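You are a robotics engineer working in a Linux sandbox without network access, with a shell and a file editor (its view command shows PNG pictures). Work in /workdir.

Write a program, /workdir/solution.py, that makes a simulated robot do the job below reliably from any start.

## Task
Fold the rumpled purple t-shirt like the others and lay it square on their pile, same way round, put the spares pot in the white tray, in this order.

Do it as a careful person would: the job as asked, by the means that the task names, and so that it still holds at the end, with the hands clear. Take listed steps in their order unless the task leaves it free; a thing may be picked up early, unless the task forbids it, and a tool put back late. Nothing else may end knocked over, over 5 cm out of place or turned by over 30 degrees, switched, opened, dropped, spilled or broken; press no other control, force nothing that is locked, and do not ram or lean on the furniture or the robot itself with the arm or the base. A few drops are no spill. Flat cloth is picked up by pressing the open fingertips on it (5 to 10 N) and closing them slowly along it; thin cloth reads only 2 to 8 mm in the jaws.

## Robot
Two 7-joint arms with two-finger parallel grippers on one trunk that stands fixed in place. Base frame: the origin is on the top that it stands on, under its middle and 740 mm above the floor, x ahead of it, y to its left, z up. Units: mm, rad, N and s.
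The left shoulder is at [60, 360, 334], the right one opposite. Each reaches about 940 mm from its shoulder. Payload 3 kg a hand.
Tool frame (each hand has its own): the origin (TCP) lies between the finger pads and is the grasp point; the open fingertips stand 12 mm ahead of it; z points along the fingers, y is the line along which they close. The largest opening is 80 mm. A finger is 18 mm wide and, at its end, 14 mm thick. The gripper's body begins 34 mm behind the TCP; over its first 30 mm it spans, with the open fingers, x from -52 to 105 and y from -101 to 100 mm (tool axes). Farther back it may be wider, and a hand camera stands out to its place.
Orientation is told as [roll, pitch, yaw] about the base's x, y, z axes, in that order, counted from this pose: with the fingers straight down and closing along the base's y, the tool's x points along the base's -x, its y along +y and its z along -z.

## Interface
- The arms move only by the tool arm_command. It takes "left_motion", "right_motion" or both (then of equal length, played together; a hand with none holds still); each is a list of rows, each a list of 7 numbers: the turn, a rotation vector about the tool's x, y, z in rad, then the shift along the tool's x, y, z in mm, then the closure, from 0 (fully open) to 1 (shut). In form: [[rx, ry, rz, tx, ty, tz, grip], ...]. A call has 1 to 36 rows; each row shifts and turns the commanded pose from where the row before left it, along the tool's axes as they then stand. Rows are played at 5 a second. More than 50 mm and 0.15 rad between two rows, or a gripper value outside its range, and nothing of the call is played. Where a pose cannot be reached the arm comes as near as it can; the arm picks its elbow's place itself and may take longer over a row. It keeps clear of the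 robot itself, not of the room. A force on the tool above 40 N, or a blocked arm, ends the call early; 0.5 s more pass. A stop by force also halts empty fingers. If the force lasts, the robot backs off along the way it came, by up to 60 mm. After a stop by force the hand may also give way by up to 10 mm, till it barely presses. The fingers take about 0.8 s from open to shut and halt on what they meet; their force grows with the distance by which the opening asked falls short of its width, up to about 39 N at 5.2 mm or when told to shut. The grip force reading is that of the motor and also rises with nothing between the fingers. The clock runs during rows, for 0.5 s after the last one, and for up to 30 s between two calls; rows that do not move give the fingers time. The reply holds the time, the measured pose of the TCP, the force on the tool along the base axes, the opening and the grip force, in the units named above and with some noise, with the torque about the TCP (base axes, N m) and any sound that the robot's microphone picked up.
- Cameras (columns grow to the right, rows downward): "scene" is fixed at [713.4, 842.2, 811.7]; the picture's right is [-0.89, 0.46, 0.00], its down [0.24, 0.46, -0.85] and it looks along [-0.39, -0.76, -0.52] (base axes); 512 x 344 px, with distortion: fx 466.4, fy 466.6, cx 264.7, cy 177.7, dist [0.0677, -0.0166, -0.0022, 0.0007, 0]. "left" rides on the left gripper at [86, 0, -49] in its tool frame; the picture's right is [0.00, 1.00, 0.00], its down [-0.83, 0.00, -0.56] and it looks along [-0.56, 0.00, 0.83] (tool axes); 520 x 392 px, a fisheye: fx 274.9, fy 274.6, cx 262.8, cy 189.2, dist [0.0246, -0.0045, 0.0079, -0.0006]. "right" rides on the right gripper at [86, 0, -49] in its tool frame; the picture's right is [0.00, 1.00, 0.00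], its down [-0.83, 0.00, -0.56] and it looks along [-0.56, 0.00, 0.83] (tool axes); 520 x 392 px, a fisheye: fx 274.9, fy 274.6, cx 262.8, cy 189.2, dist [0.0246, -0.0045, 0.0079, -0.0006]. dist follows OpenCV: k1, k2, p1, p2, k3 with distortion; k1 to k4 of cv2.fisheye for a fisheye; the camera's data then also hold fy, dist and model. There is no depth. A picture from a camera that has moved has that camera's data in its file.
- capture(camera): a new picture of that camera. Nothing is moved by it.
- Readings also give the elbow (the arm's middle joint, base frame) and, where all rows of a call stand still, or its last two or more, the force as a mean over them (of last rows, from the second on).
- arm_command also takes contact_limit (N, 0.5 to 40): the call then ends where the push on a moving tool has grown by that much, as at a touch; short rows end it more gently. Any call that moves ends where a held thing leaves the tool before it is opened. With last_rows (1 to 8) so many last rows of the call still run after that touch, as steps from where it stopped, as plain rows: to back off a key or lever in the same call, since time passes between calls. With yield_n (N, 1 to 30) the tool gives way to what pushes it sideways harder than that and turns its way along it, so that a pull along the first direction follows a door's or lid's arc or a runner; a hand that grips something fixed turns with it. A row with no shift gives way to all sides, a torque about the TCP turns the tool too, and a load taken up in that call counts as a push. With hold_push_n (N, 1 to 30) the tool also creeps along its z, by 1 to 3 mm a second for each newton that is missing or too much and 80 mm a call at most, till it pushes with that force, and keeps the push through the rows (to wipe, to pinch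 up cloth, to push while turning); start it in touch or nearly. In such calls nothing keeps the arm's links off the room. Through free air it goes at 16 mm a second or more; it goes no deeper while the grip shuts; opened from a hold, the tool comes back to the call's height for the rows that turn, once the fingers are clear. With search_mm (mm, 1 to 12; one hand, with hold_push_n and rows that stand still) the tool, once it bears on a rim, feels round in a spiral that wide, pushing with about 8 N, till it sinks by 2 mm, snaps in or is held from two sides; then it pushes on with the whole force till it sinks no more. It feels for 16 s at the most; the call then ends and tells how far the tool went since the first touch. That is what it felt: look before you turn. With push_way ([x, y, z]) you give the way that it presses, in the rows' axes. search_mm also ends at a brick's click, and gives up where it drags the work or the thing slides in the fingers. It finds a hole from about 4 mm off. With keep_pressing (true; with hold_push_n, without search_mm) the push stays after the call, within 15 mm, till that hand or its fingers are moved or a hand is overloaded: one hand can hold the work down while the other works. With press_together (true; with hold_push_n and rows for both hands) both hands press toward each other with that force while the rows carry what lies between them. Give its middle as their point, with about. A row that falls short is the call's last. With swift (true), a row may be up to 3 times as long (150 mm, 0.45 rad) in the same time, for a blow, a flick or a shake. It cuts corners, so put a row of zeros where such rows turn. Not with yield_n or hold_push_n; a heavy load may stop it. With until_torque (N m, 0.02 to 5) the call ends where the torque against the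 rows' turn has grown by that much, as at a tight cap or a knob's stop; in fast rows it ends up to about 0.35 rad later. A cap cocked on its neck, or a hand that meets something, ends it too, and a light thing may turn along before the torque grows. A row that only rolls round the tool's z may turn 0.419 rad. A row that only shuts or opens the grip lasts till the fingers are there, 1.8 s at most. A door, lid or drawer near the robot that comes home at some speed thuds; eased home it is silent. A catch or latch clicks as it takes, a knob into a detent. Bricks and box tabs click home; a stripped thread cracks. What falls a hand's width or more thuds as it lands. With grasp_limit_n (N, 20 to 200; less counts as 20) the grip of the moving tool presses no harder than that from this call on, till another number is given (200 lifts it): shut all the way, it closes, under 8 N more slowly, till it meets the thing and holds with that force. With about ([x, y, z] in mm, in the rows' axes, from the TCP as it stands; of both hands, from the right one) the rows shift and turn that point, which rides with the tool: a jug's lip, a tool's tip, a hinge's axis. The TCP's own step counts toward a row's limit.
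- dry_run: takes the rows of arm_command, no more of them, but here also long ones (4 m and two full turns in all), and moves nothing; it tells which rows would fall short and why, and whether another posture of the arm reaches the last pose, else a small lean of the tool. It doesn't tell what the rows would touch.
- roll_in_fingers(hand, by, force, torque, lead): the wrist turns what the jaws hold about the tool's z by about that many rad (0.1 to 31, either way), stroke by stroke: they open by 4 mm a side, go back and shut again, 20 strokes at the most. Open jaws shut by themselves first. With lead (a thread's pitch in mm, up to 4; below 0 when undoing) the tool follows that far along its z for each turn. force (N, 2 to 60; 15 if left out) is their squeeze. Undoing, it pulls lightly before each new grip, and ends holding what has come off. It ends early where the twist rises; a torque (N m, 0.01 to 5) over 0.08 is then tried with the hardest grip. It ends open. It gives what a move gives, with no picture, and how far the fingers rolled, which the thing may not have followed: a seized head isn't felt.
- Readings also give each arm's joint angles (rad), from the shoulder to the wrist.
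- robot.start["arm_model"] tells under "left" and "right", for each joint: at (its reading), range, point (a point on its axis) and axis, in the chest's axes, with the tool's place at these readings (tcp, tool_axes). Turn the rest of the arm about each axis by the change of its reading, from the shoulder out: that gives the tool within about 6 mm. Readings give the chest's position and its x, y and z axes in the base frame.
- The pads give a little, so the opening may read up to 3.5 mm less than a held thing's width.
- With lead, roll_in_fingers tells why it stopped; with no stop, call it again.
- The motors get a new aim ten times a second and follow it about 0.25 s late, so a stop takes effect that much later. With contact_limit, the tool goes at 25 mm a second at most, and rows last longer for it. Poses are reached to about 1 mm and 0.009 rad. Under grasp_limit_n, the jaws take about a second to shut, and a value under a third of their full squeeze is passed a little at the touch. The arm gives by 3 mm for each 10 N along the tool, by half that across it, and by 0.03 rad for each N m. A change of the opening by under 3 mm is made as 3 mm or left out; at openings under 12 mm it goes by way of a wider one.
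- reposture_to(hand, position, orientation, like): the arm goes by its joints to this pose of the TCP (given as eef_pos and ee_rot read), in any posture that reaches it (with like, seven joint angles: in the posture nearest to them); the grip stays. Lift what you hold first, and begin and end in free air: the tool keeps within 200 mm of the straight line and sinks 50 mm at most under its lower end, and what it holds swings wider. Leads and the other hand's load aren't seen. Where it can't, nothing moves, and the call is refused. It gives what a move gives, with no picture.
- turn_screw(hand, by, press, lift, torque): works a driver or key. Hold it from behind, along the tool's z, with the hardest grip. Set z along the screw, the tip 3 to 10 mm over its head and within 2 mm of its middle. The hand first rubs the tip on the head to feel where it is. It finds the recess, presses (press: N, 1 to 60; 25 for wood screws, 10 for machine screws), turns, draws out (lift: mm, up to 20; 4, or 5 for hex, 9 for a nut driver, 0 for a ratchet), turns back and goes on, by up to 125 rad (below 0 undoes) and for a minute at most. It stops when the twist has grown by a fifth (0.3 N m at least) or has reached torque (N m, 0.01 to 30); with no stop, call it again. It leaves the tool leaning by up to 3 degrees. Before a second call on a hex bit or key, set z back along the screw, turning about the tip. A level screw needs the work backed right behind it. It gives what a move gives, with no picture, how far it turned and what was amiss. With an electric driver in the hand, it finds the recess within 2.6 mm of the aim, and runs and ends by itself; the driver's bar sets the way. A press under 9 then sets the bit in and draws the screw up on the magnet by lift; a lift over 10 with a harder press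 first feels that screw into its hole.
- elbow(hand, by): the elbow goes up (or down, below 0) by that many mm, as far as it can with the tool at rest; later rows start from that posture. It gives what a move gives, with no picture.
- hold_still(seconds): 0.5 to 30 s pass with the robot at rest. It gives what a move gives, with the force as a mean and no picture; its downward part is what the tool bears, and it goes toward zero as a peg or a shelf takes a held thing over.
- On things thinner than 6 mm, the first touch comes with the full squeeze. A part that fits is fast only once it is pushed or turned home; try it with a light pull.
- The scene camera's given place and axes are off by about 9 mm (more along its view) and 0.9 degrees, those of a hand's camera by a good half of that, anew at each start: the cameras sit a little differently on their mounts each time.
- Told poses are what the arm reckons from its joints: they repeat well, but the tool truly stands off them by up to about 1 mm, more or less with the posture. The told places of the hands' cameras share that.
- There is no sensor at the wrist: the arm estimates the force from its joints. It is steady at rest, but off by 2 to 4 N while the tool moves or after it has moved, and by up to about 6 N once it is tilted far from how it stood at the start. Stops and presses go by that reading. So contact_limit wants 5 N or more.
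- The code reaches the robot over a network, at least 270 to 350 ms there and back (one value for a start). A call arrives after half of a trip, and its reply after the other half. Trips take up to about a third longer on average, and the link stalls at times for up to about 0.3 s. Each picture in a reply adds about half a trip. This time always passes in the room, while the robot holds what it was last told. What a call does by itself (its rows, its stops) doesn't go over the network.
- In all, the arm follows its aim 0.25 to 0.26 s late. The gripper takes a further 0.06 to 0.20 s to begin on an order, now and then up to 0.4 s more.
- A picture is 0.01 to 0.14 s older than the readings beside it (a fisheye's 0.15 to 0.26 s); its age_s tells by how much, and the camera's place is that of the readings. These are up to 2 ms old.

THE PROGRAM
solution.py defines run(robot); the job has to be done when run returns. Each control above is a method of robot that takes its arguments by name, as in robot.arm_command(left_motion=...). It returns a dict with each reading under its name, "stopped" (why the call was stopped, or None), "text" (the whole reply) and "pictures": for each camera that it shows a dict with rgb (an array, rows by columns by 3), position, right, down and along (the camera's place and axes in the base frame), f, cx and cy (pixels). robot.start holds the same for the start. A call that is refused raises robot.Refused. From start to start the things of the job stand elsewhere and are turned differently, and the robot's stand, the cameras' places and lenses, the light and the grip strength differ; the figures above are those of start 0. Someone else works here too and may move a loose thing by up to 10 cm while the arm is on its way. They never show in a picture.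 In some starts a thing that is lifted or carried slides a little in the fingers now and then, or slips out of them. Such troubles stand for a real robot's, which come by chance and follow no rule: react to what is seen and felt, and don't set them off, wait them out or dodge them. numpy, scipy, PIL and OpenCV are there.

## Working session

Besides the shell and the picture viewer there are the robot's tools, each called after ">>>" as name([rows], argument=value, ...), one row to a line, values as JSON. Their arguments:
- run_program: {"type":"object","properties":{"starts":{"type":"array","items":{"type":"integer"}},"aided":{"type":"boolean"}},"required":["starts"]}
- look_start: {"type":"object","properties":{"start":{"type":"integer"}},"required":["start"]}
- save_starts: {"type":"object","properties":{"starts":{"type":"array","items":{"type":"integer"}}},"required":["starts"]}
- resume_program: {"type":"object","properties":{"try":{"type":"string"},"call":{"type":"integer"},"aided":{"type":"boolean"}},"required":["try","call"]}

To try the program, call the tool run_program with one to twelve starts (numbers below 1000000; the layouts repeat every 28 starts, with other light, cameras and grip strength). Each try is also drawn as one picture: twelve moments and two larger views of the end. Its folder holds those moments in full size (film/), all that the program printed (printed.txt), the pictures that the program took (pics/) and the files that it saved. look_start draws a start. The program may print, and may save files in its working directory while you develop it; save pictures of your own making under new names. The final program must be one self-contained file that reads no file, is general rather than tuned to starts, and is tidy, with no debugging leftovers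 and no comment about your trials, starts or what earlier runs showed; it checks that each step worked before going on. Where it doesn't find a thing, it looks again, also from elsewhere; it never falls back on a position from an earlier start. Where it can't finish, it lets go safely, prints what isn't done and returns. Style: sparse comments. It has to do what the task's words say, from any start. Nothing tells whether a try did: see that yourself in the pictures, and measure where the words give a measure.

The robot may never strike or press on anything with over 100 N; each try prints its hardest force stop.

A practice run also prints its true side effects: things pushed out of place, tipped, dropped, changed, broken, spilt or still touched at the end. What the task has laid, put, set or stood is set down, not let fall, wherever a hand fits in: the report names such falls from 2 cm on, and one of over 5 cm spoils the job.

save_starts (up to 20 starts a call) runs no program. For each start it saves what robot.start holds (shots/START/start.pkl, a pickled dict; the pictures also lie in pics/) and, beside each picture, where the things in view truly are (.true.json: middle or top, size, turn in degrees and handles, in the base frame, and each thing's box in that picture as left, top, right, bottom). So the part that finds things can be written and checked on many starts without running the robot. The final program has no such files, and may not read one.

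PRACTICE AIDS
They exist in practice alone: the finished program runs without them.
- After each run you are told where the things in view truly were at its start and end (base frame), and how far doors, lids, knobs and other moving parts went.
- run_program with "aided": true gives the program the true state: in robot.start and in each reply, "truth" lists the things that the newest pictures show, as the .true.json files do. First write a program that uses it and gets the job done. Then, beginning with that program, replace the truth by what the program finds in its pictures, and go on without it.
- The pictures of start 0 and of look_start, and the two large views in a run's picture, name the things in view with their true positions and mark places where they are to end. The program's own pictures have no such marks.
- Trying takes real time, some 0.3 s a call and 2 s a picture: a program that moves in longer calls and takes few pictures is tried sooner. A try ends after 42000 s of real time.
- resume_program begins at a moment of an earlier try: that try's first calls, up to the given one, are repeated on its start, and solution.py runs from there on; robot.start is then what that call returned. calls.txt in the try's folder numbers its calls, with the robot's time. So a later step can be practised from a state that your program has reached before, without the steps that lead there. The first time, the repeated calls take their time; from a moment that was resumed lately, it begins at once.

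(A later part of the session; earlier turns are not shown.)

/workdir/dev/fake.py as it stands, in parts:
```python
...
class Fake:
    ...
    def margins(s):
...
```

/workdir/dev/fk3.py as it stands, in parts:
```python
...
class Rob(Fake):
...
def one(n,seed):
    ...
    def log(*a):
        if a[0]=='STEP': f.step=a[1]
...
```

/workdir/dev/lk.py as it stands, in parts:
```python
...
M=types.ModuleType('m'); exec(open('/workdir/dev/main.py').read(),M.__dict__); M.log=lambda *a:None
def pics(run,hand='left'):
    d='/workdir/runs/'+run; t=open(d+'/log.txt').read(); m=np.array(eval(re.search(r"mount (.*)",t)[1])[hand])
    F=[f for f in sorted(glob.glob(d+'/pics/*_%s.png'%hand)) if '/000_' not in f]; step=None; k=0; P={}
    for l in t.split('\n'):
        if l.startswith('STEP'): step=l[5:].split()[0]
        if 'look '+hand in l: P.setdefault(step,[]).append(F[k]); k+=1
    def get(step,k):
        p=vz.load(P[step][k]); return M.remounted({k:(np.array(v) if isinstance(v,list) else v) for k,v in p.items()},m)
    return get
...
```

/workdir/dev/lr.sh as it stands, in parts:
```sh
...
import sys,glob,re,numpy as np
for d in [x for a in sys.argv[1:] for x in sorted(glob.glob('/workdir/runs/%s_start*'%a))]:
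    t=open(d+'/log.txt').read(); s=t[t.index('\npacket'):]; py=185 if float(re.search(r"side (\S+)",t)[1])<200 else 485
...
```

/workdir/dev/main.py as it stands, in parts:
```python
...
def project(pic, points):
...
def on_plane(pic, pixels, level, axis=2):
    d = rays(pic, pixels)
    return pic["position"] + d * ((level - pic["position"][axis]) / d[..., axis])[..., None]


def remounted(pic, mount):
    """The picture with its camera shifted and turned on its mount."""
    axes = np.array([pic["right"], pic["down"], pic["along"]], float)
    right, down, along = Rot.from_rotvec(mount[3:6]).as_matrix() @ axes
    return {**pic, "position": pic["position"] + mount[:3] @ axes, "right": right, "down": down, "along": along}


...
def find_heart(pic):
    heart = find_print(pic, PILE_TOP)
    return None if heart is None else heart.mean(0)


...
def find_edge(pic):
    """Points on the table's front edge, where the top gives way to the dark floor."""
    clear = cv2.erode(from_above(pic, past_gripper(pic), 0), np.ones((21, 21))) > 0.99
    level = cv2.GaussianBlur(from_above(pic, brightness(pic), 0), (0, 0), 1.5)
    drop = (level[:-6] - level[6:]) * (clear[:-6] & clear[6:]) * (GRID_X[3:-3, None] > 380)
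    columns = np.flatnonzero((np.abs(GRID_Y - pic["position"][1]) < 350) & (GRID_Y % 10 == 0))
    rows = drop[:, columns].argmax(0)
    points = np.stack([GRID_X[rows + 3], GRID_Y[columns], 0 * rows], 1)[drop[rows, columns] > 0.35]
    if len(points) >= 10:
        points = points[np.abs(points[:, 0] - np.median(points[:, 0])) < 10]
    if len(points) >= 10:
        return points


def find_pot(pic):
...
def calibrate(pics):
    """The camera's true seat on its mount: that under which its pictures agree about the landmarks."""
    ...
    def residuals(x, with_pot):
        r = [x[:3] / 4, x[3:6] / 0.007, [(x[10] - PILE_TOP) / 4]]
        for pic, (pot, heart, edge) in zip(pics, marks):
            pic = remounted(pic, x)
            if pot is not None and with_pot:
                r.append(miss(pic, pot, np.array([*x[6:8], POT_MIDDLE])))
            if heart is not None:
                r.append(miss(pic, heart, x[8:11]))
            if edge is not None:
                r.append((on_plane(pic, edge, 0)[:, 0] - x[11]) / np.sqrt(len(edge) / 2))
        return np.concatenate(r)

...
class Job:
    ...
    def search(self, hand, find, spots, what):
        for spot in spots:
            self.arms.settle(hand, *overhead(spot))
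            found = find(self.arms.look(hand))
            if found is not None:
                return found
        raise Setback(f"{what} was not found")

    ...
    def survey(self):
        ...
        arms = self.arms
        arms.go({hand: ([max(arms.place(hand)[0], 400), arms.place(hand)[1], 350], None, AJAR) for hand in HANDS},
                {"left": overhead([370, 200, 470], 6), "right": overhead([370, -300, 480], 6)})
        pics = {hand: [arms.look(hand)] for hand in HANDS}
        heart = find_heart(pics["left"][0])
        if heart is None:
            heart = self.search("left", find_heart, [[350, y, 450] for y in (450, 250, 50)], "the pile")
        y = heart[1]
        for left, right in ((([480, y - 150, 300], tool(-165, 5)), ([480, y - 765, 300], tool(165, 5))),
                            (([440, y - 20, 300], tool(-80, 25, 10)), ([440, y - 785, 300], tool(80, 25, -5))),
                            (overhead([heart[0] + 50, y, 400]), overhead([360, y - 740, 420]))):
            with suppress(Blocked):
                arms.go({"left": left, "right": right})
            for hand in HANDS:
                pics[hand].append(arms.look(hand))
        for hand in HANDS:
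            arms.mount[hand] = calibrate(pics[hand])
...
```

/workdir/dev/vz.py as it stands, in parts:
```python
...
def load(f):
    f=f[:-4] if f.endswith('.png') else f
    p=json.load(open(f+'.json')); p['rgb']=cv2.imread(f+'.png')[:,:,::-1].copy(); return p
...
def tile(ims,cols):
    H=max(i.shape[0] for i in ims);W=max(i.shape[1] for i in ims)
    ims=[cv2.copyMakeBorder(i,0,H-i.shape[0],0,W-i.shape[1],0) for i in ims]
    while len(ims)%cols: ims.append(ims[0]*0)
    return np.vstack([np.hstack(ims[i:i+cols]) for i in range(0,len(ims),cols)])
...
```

View /tmp/m.png

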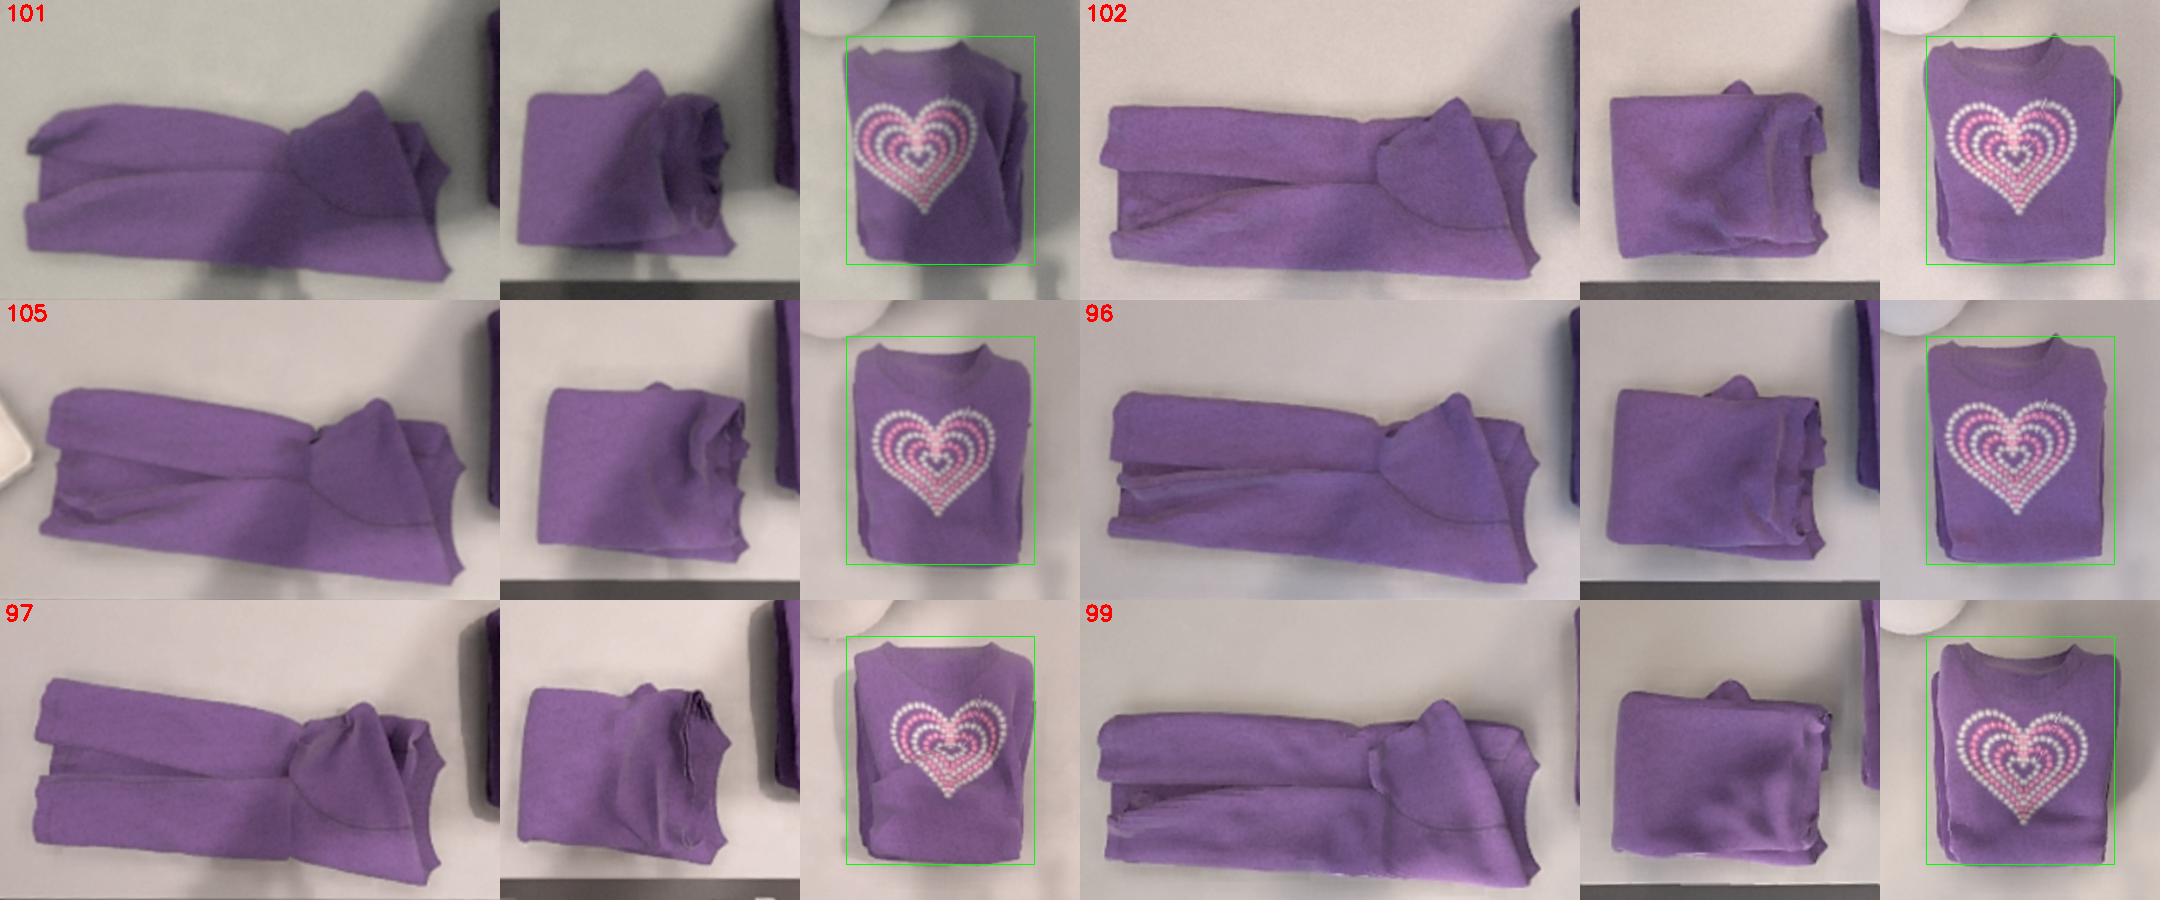

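```bash
cd /workdir/runs; for r in 057 058 068; do echo $r; for d in ${r}_start*; do grep -h '^survey edge' $d/log.txt | awk '{printf "%s/%s ", $3, $5}'; done; echo; done; grep -h calibrate 058_start8[456]/log.txt 068_start9[689]/log.txt 068_start10[013]/log.txt| cut -c1-170; cat ../dev/cal2.py | head -50; python3 -c "
import json;print(json.load(open('/workdir/shots/3/pics/000_scene.true.json')))" | cut -c1-1500
```

```text
057
468.0/[278.32, 474.0/[278.2, 471.0/[277.8, 471.0/[279.26, 469.0/[277.99, 470.0/[278.19, 470.0/[278.52, 469.0/[278.21, 468.0/[278.37, 471.0/[279.09, 469.0/[279.23, 468.0/[277.2, 
058
471.0/[279.38, 467.0/[276.97, 469.0/[278.31, 471.5/[279.13, 471.0/[277.66, 469.0/[276.91, 469.5/[279.23, 468.0/[278.16, 473.0/[278.79, 474.0/[278.28, 476.0/[279.63, 
068
476.0/[280.99, 474.0/[281.09, 474.0/[279.64, 473.0/[282.4, 472.0/[281.37, 474.0/[281.65, 472.0/[282.0, 474.0/[279.45, 474.0/[279.97, 472.0/[280.59, 474.0/[280.59, 477.0/[280.2, 
   calibrate [-0.69, 1.91, 0.1] [0.29, 0.15, -0.19] [43.55, -144.19, 293.43, 482.43, 40.47, 470.48] 1.47 ['+++', '+++', '+++', '-++']
   calibrate [3.96, 2.65, -0.71] [0.4, -0.07, 0.04] [47.15, -153.14, 55.92, -959.71, 41.0, 471.59] 1.0 ['+-+', '+-+', '+-+', '+-+']
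   calibrate [-0.41, 1.98, -0.29] [0.1, 0.12, -0.34] [131.86, -140.05, 290.84, 482.22, 40.02, 466.64] 1.09 ['+++', '+++', '-++', '-++']
   calibrate [-0.15, -5.49, -1.92] [-0.1, 0.04, 0.19] [138.39, -147.8, 297.17, 451.71, 41.0, 466.43] 1.37 ['+-+', '+-+', '+++', '+-+']
   calibrate [-1.02, -5.51, -5.85] [0.12, -0.28, 0.42] [55.07, -169.77, 292.24, 479.83, 38.6, 467.75] 1.46 ['+++', '+++', '+++', '-++']
   calibrate [1.25, -0.19, 0.41] [-0.07, -0.29, -0.37] [55.22, -178.73, 298.14, 466.41, 41.0, 474.29] 0.91 ['+-+', '+-+', '+++', '+-+']
   calibrate [0.39, -0.83, -0.17] [-0.34, -0.2, -0.19] [48.76, -168.03, 295.3, 480.5, 43.82, 474.28] 1.37 ['+++', '+++', '+++', '-++']
   calibrate [-3.45, 1.47, 0.15] [-0.36, 0.07, -0.06] [52.38, -167.78, 48792.21, -24589.96, 41.0, 473.55] 0.9 ['+-+', '+-+', '+-+', '+-+']
   calibrate [1.29, 8.46, -0.15] [0.45, 0.07, 0.03] [151.9, -625.28, 294.95, 183.6, 43.0, 474.27] 2.11 ['-++', '+++', '+++', '-++']
   calibrate [1.85, 3.95, -0.14] [0.45, -0.12, 0.01] [156.42, -619.04, 296.47, 177.42, 40.13, 474.03] 1.13 ['+++', '+-+', '+++', '+-+']
   calibrate [2.87, 8.33, 2.73] [0.18, -0.23, 0.3] [168.11, -210.7, 296.18, 483.98, 44.25, 477.77] 2.08 ['+++', '+++', '-++', '-++']
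   calibrate [1.72, 5.52, 0.59] [-0.11, -0.4, -0.03] [169.84, -201.64, 298.03, 468.85, 41.0, 474.74] 1.38 ['+-+', '+-+', '+++', '+-+']
   calibrate [7.23, 1.02, -4.06] [-0.12, 0.17, 0.2] [90.22, -75.02, 296.03, 484.66, 41.07, 474.07] 1.81 ['+++', '+++', '-++', '+++']
   calibrate [1.59, 5.66, 0.89] [-0.1, 0.29, -0.15] [91.36, -82.49, 14901.56, -974.86, 41.0, 476.53] 1.41 ['+-+', '+-+', '+-+', '+-+']
   calibrate [6.59, -1.05, 1.06] [-0.11, -0.07, 0.05] [142.98, -139.46, 295.68, 480.8, 41.69, 473.29] 1.65 ['+++', '+++', '-++', '-++']
   calibrate [0.14, 3.7, -1.07] [0.02, -0.31, 0.22] [141.64, -146.55, 297.65, 467.01, 41.0, 473.4] 0.96 ['+-+', '+-+', '+++', '+-+']
   calibrate [-0.01, 4.64, -3.37] [0.19, -0.09, -0.13] [114.92, -570.38, 296.24, 180.87, 42.39, 472.91] 1.18 ['-++', '+++', '-++', '-++']
   calibrate [-0.08, 2.35, 0.39] [-0.51, -0.2, 0.31] [116.8, -580.08, 296.63, 171.31, 41.0, 472.49] 2.09 ['+++', '+-+', '+-+', '+-+']
from cal import *
def heart_pixel(pic):
    m=(purple(pic)>0.24).astype(np.uint8)
    u,v=tints(pic); m=((purple(pic)>0.3)&(u>v+0.12)).astype(np.float32)
    top=from_above(pic,m,40)>0.5
    holes=cv2.morphologyEx((~top).astype(np.uint8),cv2.MORPH_CLOSE,np.ones((11,11)))
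    n,lab,st,c=cv2.connectedComponentsWithStats(holes)
    for i in range(1,n):
        if 5000<st[i,4]<11000 and max(st[i,2:4])<140:
            P=np.array([GRID_X[0]+c[i,1],GRID_Y[0]+c[i,0],40]); return project(pic,P),st[i,2:]
def edge_pixels(pic):
    gr=cv2.GaussianBlur(from_above(pic,np.log(pic['rgb'].astype(np.float32).mean(2)+8),0),(0,0),1.5)
    ok=np.ones(pic['rgb'].shape[:2],np.float32); ok[245:,:190]=0; ok[245:,330:]=0; ok[345:]=0
    ok=from_above(pic,ok,0)>0.99
    d=(gr[:-6]-gr[6:])*(ok[:-6]&ok[6:])*(GRID_X[3:-3,None]>380)
    js=np.flatnonzero((np.abs(GRID_Y-pic['position'][1])<350)&(GRID_Y%10==0))
    i=d[:,js].argmax(0); good=d[i,js]>0.35
    P=np.stack([GRID_X[i+3],GRID_Y[js],0*i],1)[good]
    if len(P)<10: return None
    P=P[np.abs(P[:,0]-np.median(P[:,0]))<10]
    if len(P)<10: return None
    return project(pic,P)
def fit(V,use_edge=True):
    obs=[(pot_pixel(p),heart_pixel(p),edge_pixels(p) if p['position'][0]<480 and use_edge else None) for p in V]
    def miss(p,uv,P):
        d=rays(p,uv); w=P-p['position']; return (w-d*(d@w))/(1+np.linalg.norm(w)/400)
    def res(x):
        r=[x[:3]/4,x[3:6]/0.007,[(x[10]-40)/4]]
        for p,(a,b,e) in zip(V,obs):
            p=remount(p,x)
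            if a: r.append(miss(p,a[0],np.r_[x[6:8],17]))
            if b: r.append(miss(p,b[0],x[8:11]))
            if e is not None: r.append((on_plane(p,e,0)[:,0]-x[11])/np.sqrt(len(e)/2))
        return np.concatenate(r)
    x=np.r_[np.zeros(6),150,-200,280,300,40,470.]
    x=least_squares(res,x,x_scale=[5]*3+[.009]*3+[50]*6).x
    x=least_squares(res,x,loss='soft_l1',f_scale=1.5,x_scale=[5]*3+[.009]*3+[50]*6).x
    return x,''.join('pP'[a is not None]+'hH'[b is not None]+'eE'[e is not None]+' ' for a,b,e in obs),np.abs(res(x)).max()
if __name__=='__main__':
  for use in ([0,1,2],[0,1,2,3,4]):
    E0=[];E1=[];H=[]
    for s in STARTS:
        c=np.array(truth(s)['spares pot']['centre'],float)
        for h in ('left','right'):
            V=views(s,h); t=time.time(); x,n,k=fit([V[i] for i in use]); t=time.time()-t
            e0=[];e1=[]
            for p in V:
                b=pot_pixel(p)
                if b:
                    for e,q in ((e0,p),(e1,remount(p,x))):
{'time_s': 0.0, 'things': [{'name': 'purple t-shirt', 'centre': [279.0, 13.0, 22.0], 'corners': [[386.0, -18.0, 15.0], [316.0, 101.0, 16.0], [169.0, 30.0, 11.0], [280.0, -116.0, 5.0]], 'top_z': 65.0, 'own_corners': [[334.0, 13.0, 3.0], [273.0, 9.0, 2.0], [275.0, 83.0, 1.0], [270.0, -110.0, 2.0]], 'lies_open': 0.22, 'neck': [222.0, 0.0, 2.0], 'box': [162, 197, 270, 295]}, {'name': 'spares pot', 'centre': [64.0, -194.0, 17.0], 'size': [37.0, 37.0, 33.0], 'yaw': -101.0, 'tilt': 0, 'foot_top_z': [0.0, 33.0], 'box': [210, 122, 226, 142]}, {'name': 'order tray', 'top': [256.0, -355.0, 4.0], 'size': [124.0, 94.0], 'yaw': 148.0}, {'name': 'white tray', 'centre': [256.0, -355.0, 11.0], 'size': [130.0, 100.0, 22.0], 'yaw': 148.0, 'tilt': 0, 'foot_top_z': [0.0, 22.0], 'box': [70, 125, 138, 173]}]}
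```

```bash
cd /workdir/dev; python3 - <<'P'
from lk import *
ims=[]
for r in ('068_start99','058_start85'):
  for h in ('left','right'):
    for k in range(4):
        p=pics(r,h)(None,k); im=p['rgb'][:,:,::-1].copy(); e=M.find_edge(p)
        if e is not None:
            for q in M.project(p,e): cv2.circle(im,tuple(int(x) for x in q),2,(0,255,0),-1)
            cv2.putText(im,'%s %s%d %.1f'%(r,h[0],k,np.median(e[:,0])),(5,16),0,0.55,(0,0,255),2)
        ims.append(im)
cv2.imwrite('/tmp/m.png',vz.tile(ims,4))
P
```

```text
(no output)
```

View /tmp/m.png

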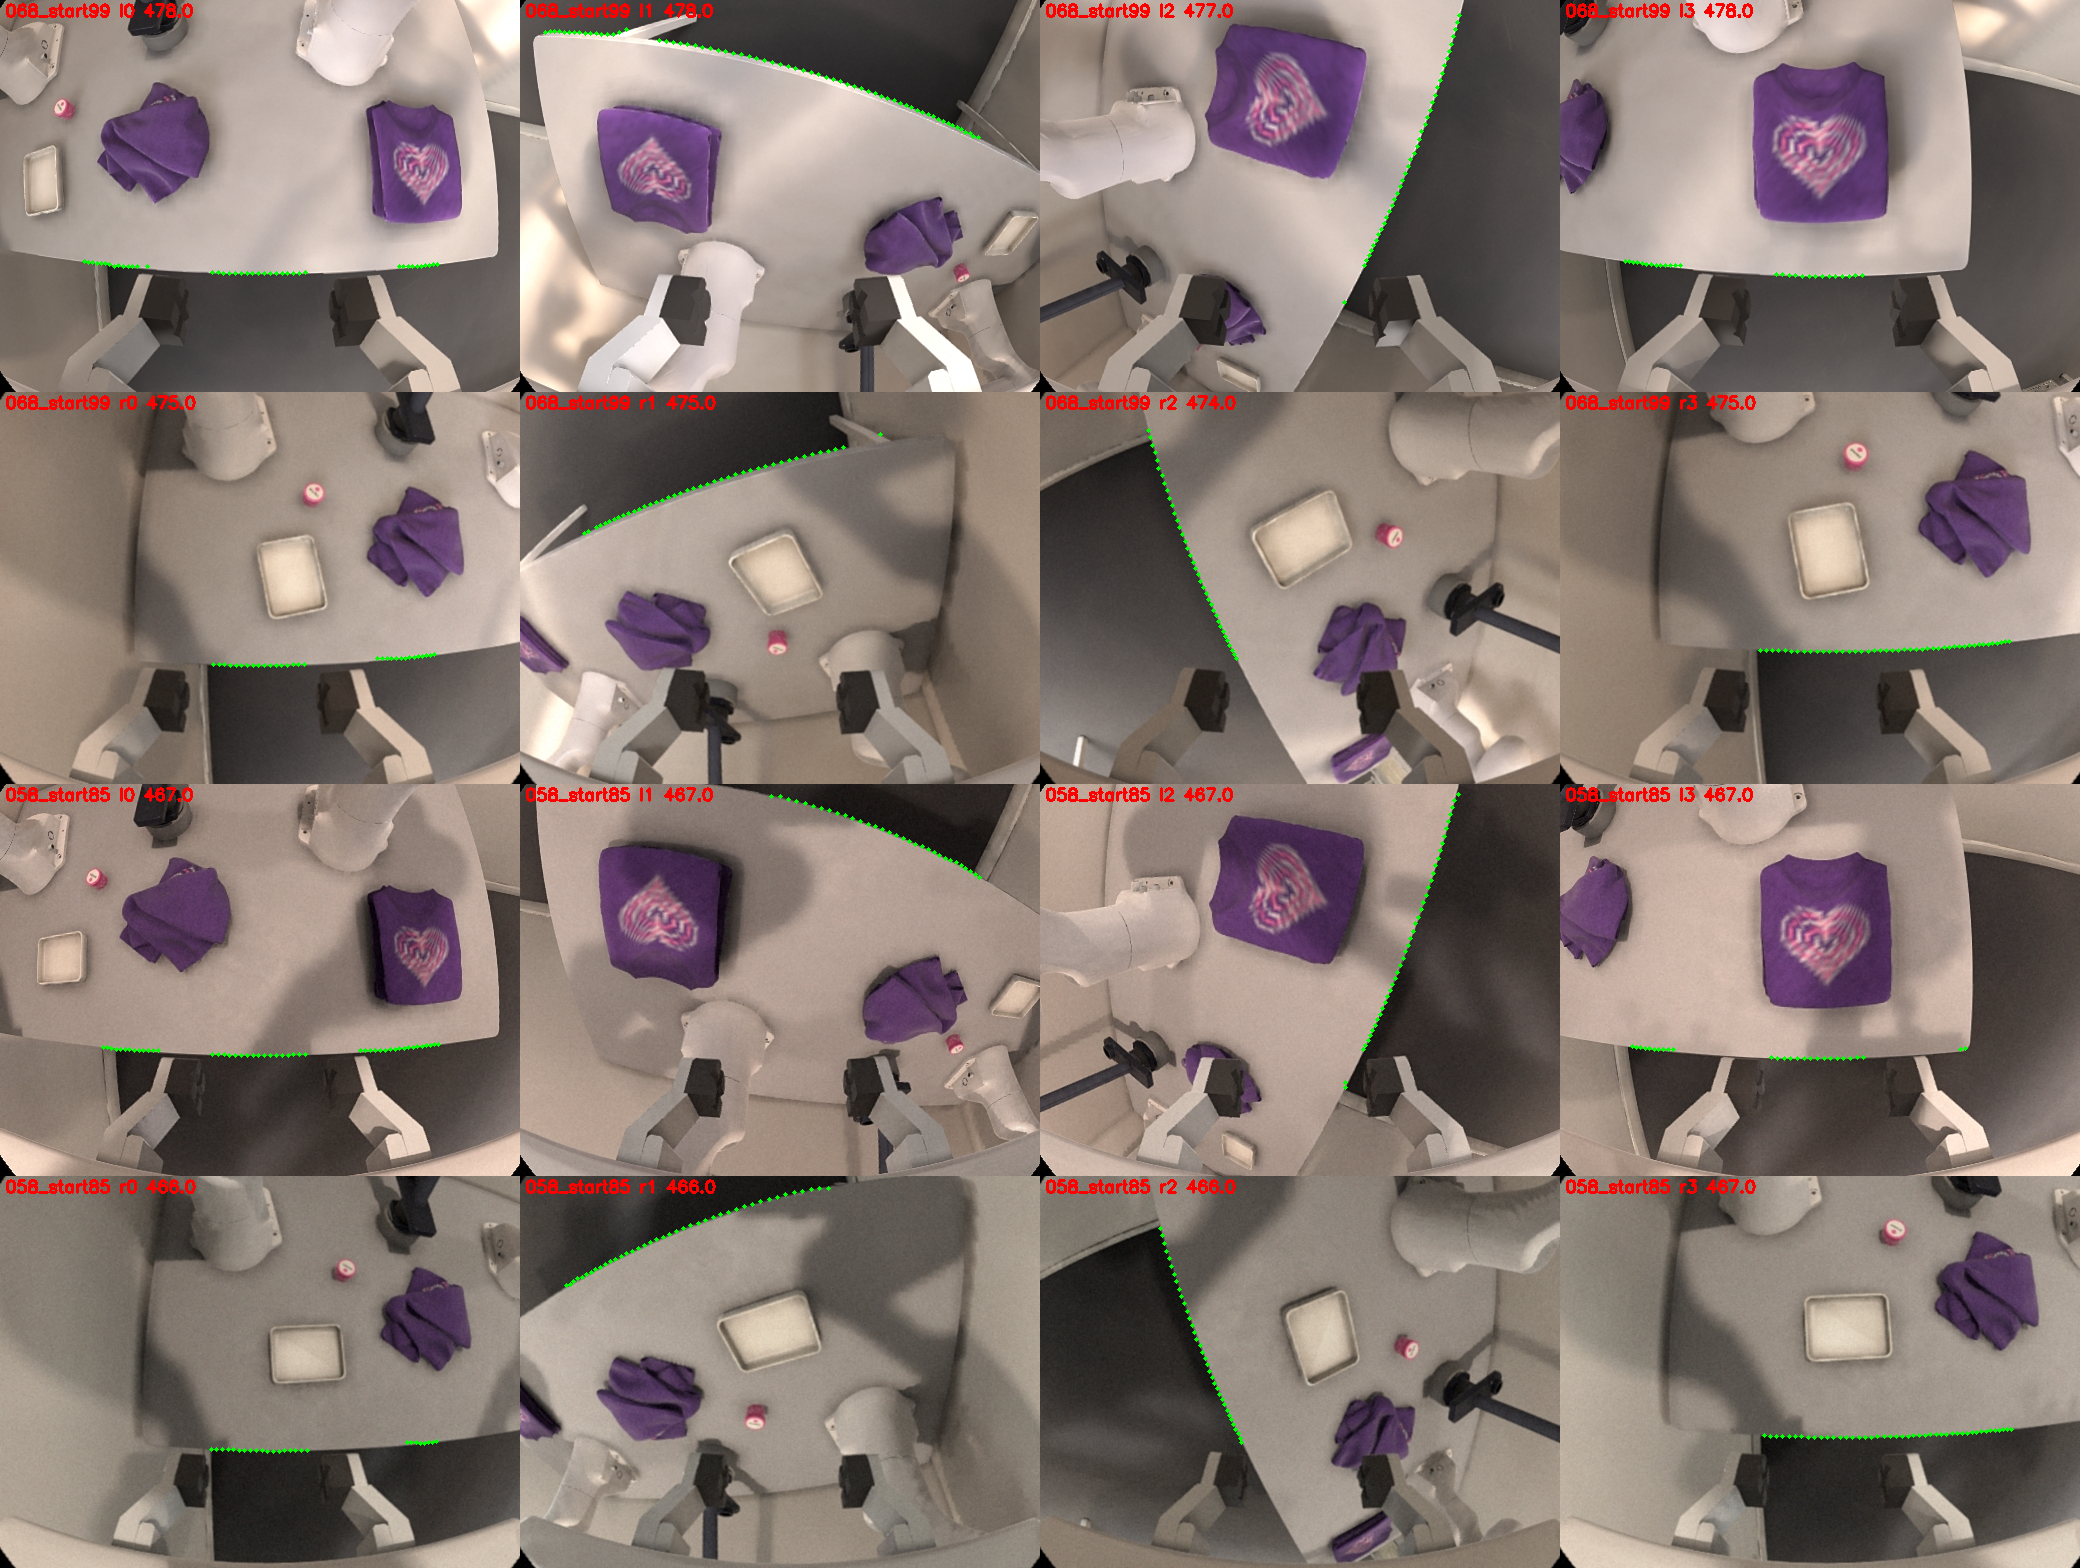

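```bash
cd /workdir/dev; cat > sv.py <<'P'
import fk3,re,sys
from fk3 import *
S0=fk3.SRC
def run(n):
    out=[]
    o=Rob.say; on=Rob.note; w={}
    def note(s):
        if s.step=='survey':
            m=s.margins()
            for k in ('r:side','l:back','r:back'): w[s.n,k]=min(w.get((s.n,k),999),m[k])
    def say(s,hs,x=''):
        if s.step=='survey' and 1<s.n<5: out.append('c%d side %.0f back %.0f/%.0f q %s'%(s.n,*[w[s.n,k] for k in ('r:side','l:back','r:back')],s.q['right'][:3].round(1)))
    Rob.say=say; Rob.note=note; one(n,0); Rob.say=o; Rob.note=on; return out
for a,b in ((400,745),(400,830),(400,850),(410,840)):
    fk3.SRC=S0.replace('[480, y - 150','[%d, y - 150'%a).replace('[480, y - 765','[%d, y - %d'%(a,b)); print(a,b)
    for n in (0,3,4): print(' ',n,' | '.join(run(n)))
P
python3 sv.py
python3 - <<'P'
import glob,re
R=[]
for d in sorted(glob.glob('/workdir/runs/05[5678]_start*')+glob.glob('/workdir/runs/068_start*')):
    t=open(d+'/log.txt').read()
    if 'far fold' not in t: continue
    s=t[t.index('STEP fold_far_side'):t.index('far fold')]; e=float(re.search(r"survey edge (\S+)",t)[1])
    hem=eval(re.search(r"hem (\[.*?\])",s)[1]); P=re.findall(r"  r n=(?:9|10) t=\S+ (\[.*?\]) off (\[.*?\]) w (\S+) F (\[.*?\])",s[s.index('\ntip'):])
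    R.append((hem[0],d[-11:],e,' | '.join('x %.0f dz %.1f F %.1f w %s'%(eval(p[0])[0],eval(p[1])[2],eval(p[3])[2],p[2]) for p in P)))
for r in sorted(R): print(*r)
P
```

```text
400 745
  0 c2 side 26 back 46/53 q [ 0.4 -0.5 -0.1] | c3 side 33 back 48/58 q [ 0.1 -0.2  0. ] | c4 side 63 back 127/137 q [ 0.1 -0.2  0.1]
  3 c2 side 12 back 42/57 q [ 0.5 -0.5 -0.2] | c3 side 19 back 45/62 q [ 0.3 -0.2 -0.1] | c4 side 64 back 128/138 q [ 0.2 -0.2  0. ]
  4 c2 side 184 back 159/76 q [-0.6 -0.4  0. ] | c3 side 143 back 160/104 q [-0.8 -0.   0.3] | c4 side 150 back 153/156 q [-0.8 -0.1  0.4]
400 830
  0 c2 side 11 back 46/32 q [ 0.3 -0.6 -0.3] | c3 side 18 back 48/39 q [ 0.2 -0.2 -0. ] | c4 side 63 back 127/137 q [ 0.1 -0.2  0.1]
  3 c2 side -7 back 42/34 q [ 0.4 -0.6 -0.4] | c3 side 1 back 45/42 q [ 0.3 -0.2 -0.1] | c4 side 65 back 128/139 q [ 0.2 -0.2 -0. ]
  4 c2 side 99 back 159/97 q [-0.7 -0.2  0. ] | c3 side 106 back 160/143 q [-0.8 -0.   0.3] | c4 side 150 back 153/156 q [-0.8 -0.1  0.4]
400 850
  0 c2 side 9 back 46/30 q [ 0.3 -0.6 -0.3] | c3 side 16 back 48/37 q [ 0.2 -0.2 -0. ] | c4 side 64 back 127/137 q [ 0.1 -0.2  0.1]
  3 c2 side -9 back 42/31 q [ 0.4 -0.6 -0.4] | c3 side -1 back 45/38 q [ 0.3 -0.2 -0.1] | c4 side 65 back 128/139 q [ 0.2 -0.2 -0. ]
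  4 c2 side 79 back 159/102 q [-0.7 -0.2  0. ] | c3 side 88 back 160/153 q [-0.8 -0.   0.3] | c4 side 150 back 153/156 q [-0.8 -0.1  0.4]
410 840
  0 c2 side 15 back 54/40 q [ 0.3 -0.6 -0.3] | c3 side 22 back 56/46 q [ 0.2 -0.2 -0. ] | c4 side 63 back 127/137 q [ 0.1 -0.2  0.1]
  3 c2 side -2 back 50/42 q [ 0.4 -0.6 -0.4] | c3 side 6 back 52/48 q [ 0.3 -0.2 -0.1] | c4 side 64 back 128/139 q [ 0.2 -0.2  0. ]
  4 c2 side 89 back 160/104 q [-0.7 -0.2  0.1] | c3 side 97 back 160/154 q [-0.8 -0.   0.3] | c4 side 150 back 153/155 q [-0.8 -0.1  0.4]
444.0 057_start80 468.0 x 441 dz 2.3 F 7.4 w 2.8
455.0 058_start91 469.5 x 452 dz 2.7 F 5.2 w 2.3
456.0 055_start78 470.0 x 453 dz 2.7 F 4.2 w 2.3
457.0 68_start103 473.0 x 454 dz 3.2 F 2.8 w 3.3
457.0 68_start106 472.0 x 454 dz 2.8 F 6.5 w 3.5
459.0 056_start67 475.0 x 456 dz 2.4 F 6.2 w 2.9
461.0 056_start71 471.0 x 458 dz 2.1 F 4.6 w 3.4
462.0 055_start68 473.0 x 459 dz 2.4 F 6.1 w 2.5
463.0 057_start81 471.0 x 461 dz 2.7 F 6.2 w 2.9
463.0 058_start94 474.0 x 460 dz 2.9 F 6.6 w 2.7
464.0 057_start70 471.0 x 462 dz 2.2 F 3.7 w 2.4
464.0 057_start79 469.0 x 461 dz 2.5 F 7.2 w 2.8
466.0 055_start61 470.0 x 464 dz 2.2 F 5.0 w 2.2
467.0 057_start62 468.0 x 463 dz 2.6 F 9.5 w 6.8
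468.0 068_start96 474.0 x 465 dz 2.9 F 6.9 w 1.8 | x 462 dz 2.6 F 7.7 w 3.0
470.0 058_start86 469.0 x 466 dz 2.0 F 4.4 w 2.8
471.0 058_start92 468.0 x 467 dz 2.5 F 6.9 w 2.8
472.0 055_start77 470.0 x 469 dz 2.2 F 3.8 w 2.9
472.0 057_start78 470.0 x 468 dz 2.6 F 6.3 w 2.7
472.0 058_start85 467.0 x 469 dz 2.7 F 6.7 w 2.9
472.0 058_start89 471.0 x 468 dz 2.6 F 3.4 w 3.2
473.0 055_start62 468.0 x 470 dz 2.9 F 8.4 w 3.4
473.0 056_start63 470.0 x 470 dz 2.1 F 4.1 w 2.8
473.0 068_start97 472.0 x 470 dz 2.2 F 8.0 w 2.4
474.0 055_start59 472.0 x 471 dz 2.5 F 7.2 w 2.5
474.0 68_start105 474.0 x 472 dz 2.3 F 4.1 w 2.8
475.0 057_start83 468.0 x 471 dz 2.6 F 4.7 w 2.6
475.0 058_start84 471.0 x 472 dz 2.5 F 5.8 w 2.9
475.0 68_start104 472.0 x 471 dz 2.6 F 8.7 w 2.2
476.0 057_start82 469.0 x 472 dz 2.2 F 6.9 w 3.5
477.0 057_start74 469.0 x 472 dz 2.5 F 8.2 w 2.7
478.0 055_start60 466.0 x 470 dz 3.7 F 2.9 w 3.4
478.0 055_start70 470.0 x 474 dz 1.9 F 4.5 w 2.8
478.0 056_start70 470.0 x 473 dz 2.0 F 4.7 w 2.8
478.0 056_start73 471.0 x 474 dz 2.0 F 6.4 w 2.6
478.0 057_start72 471.0 x 474 dz 2.8 F 5.4 w 2.5
479.0 057_start67 474.0 x 475 dz 2.2 F 4.0 w 2.5
479.0 68_start107 474.0 x 476 dz 2.8 F 6.3 w 0.0 | x 471 dz 3.1 F 7.9 w 2.4
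480.0 055_start67 475.0 x 476 dz 2.2 F 4.9 w 0.0 | x 472 dz 2.5 F 5.3 w 2.5
481.0 057_start76 470.0 x 474 dz 2.5 F 4.5 w 0.2 | x 470 dz 2.5 F 4.1 w 3.2
481.0 058_start88 471.5 x 475 dz 2.3 F 4.4 w 2.2
482.0 058_start95 476.0 x 478 dz 2.2 F 4.7 w 0.0 | x 474 dz 2.3 F 5.1 w 2.4
482.0 068_start99 477.0 x 479 dz 1.7 F 5.0 w 0.0 | x 475 dz 2.1 F 5.6 w 1.9 | x 470 dz 2.3 F 6.5 w 2.2
482.0 68_start101 474.0 x 478 dz 2.4 F 8.2 w 2.0 | x 474 dz 2.3 F 8.3 w 2.4
483.0 056_start62 468.0 x 472 dz 2.7 F 7.0 w 3.1
483.0 058_start90 469.0 x 472 dz 2.7 F 6.9 w 2.6
483.0 68_start100 476.0 x 479 dz 2.5 F 5.6 w 0.0 | x 475 dz 2.5 F 6.1 w 0.0 | x 471 dz 2.4 F 7.3 w 8.1
485.0 056_start68 473.0 x 476 dz 2.1 F 7.0 w 0.0 | x 473 dz 2.2 F 4.6 w 2.6
486.0 055_start69 475.0 x 478 dz 2.2 F 5.6 w 0.0 | x 474 dz 2.6 F 4.1 w 2.5
486.0 68_start102 474.0 x 478 dz 1.6 F 4.8 w 0.0 | x 473 dz 1.9 F 4.2 w 2.3
487.0 055_start58 468.0 x 472 dz 2.6 F 5.6 w 3.0
490.0 068_start98 474.0 x 478 dz 2.5 F 4.7 w 0.8 | x 474 dz 2.6 F 6.3 w 0.0 | x 470 dz 2.5 F 6.9 w 2.7
495.0 056_start72 472.0 x 476 dz 2.4 F 6.2 w 2.3
```

```bash
cd /workdir/dev; cat > cal3.py <<'P'
import glob,os,re,sys,types,json,numpy as np,vz
from multiprocessing import Pool
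S=open('main.py').read()
def mod(*subs):
    s=S
    for a,b in subs: assert a in s,a; s=s.replace(a,b)
    M=types.ModuleType('m'); exec(s,M.__dict__); M.log=lambda *a:None; return M
V={'asis':mod(),'drop':mod(('''    if len(points) >= 10:
        return points''','''    if len(points) >= 10 and pic["position"][0] < points[0, 0] + 10:
        return points'''))}
for T in (18,25,32):
    V['T%d'%T]=mod(('on_plane(pic, edge, 0)[:, 0] - x[11]','on_plane(pic, edge, -%d * (pic["position"][0] > 475))[:, 0] - x[11]'%T))
POT={96:(48,-167),97:(120,-233),98:(153,-620),99:(168,-202),100:(86,-82),101:(139,-145),102:(118,-141),103:(112,-581),104:(288,-369),105:(104,-213),106:(54,-631),107:(146,-230)}
def one(d):
    n=int(d.split('start')[1]); out={}
    if 'survey edge' not in open(d+'/log.txt').read(): return None
    P={h:[{k:(np.array(v) if isinstance(v,list) else v) for k,v in vz.load(f).items()} for f in sorted(glob.glob(d+'/pics/*_%s.png'%h))[1:5]] for h in('left','right')}
    for name,M in V.items():
        r=[]
        for h in P:
            m=M.calibrate(P[h]); Q=[M.remounted(p,m) for p in P[h]]
            r.append(M.find_edge(Q[3])[:,0].mean())
            if h=='left': r+=list(M.find_heart(Q[3])-[0,185 if M.find_heart(Q[3])[1]<300 else 485])
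            else: r+=list(M.find_pot(Q[3])-POT[n]) if n in POT else [0,0]
        out[name]=r
    return out
if __name__=='__main__':
  for run in ('068','058'):
    R=[r for r in Pool(2).map(one,sorted(glob.glob('/workdir/runs/%s_start*'%run))) if r]
    print(run,'edgeL heartx hearty edgeR potx poty')
    for name in V:
        A=np.array([r[name] for r in R]); print(' ',name,A.mean(0).round(1),A.std(0).round(1))
P
time python3 cal3.py
```

```text
068 edgeL heartx hearty edgeR potx poty
  asis [473.  295.2  -2.1 474.    3.5  -1.4] [2.3 0.8 1.4 1.2 3.  0.8]
  drop [471.  293.5  -2.9 472.2   1.6  -0.8] [2.3 0.8 1.4 1.5 2.8 0.8]
  T18 [ 4.701e+02  2.928e+02 -3.000e+00  4.717e+02  1.300e+00 -4.000e-01] [2.4 0.8 1.4 1.1 3.1 0.9]
  T25 [ 4.690e+02  2.919e+02 -3.300e+00  4.708e+02  4.000e-01 -0.000e+00] [2.4 0.8 1.4 1.2 3.1 0.9]
  T32 [ 4.68e+02  2.91e+02 -3.70e+00  4.70e+02 -5.00e-01  4.00e-01] [2.4 0.9 1.4 1.2 3.2 0.9]
058 edgeL heartx hearty edgeR potx poty
  asis [469.6 292.9  -2.7 472.6   0.    0. ] [2.6 0.8 0.9 3.1 0.  0. ]
  drop [469.5 292.8  -2.7 472.8   0.    0. ] [2.7 1.  0.9 3.1 0.  0. ]
  T18 [469.2 292.5  -2.8 472.4   0.    0. ] [2.7 0.8 0.9 3.3 0.  0. ]
  T25 [469.  292.3  -2.9 472.2   0.    0. ] [2.8 0.8 0.9 3.3 0.  0. ]
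  T32 [468.9 292.2  -3.  472.2   0.    0. ] [2.8 0.8 0.9 3.4 0.  0. ]
real	3m15.105s
user	5m8.431s
sys	0m56.442s
```

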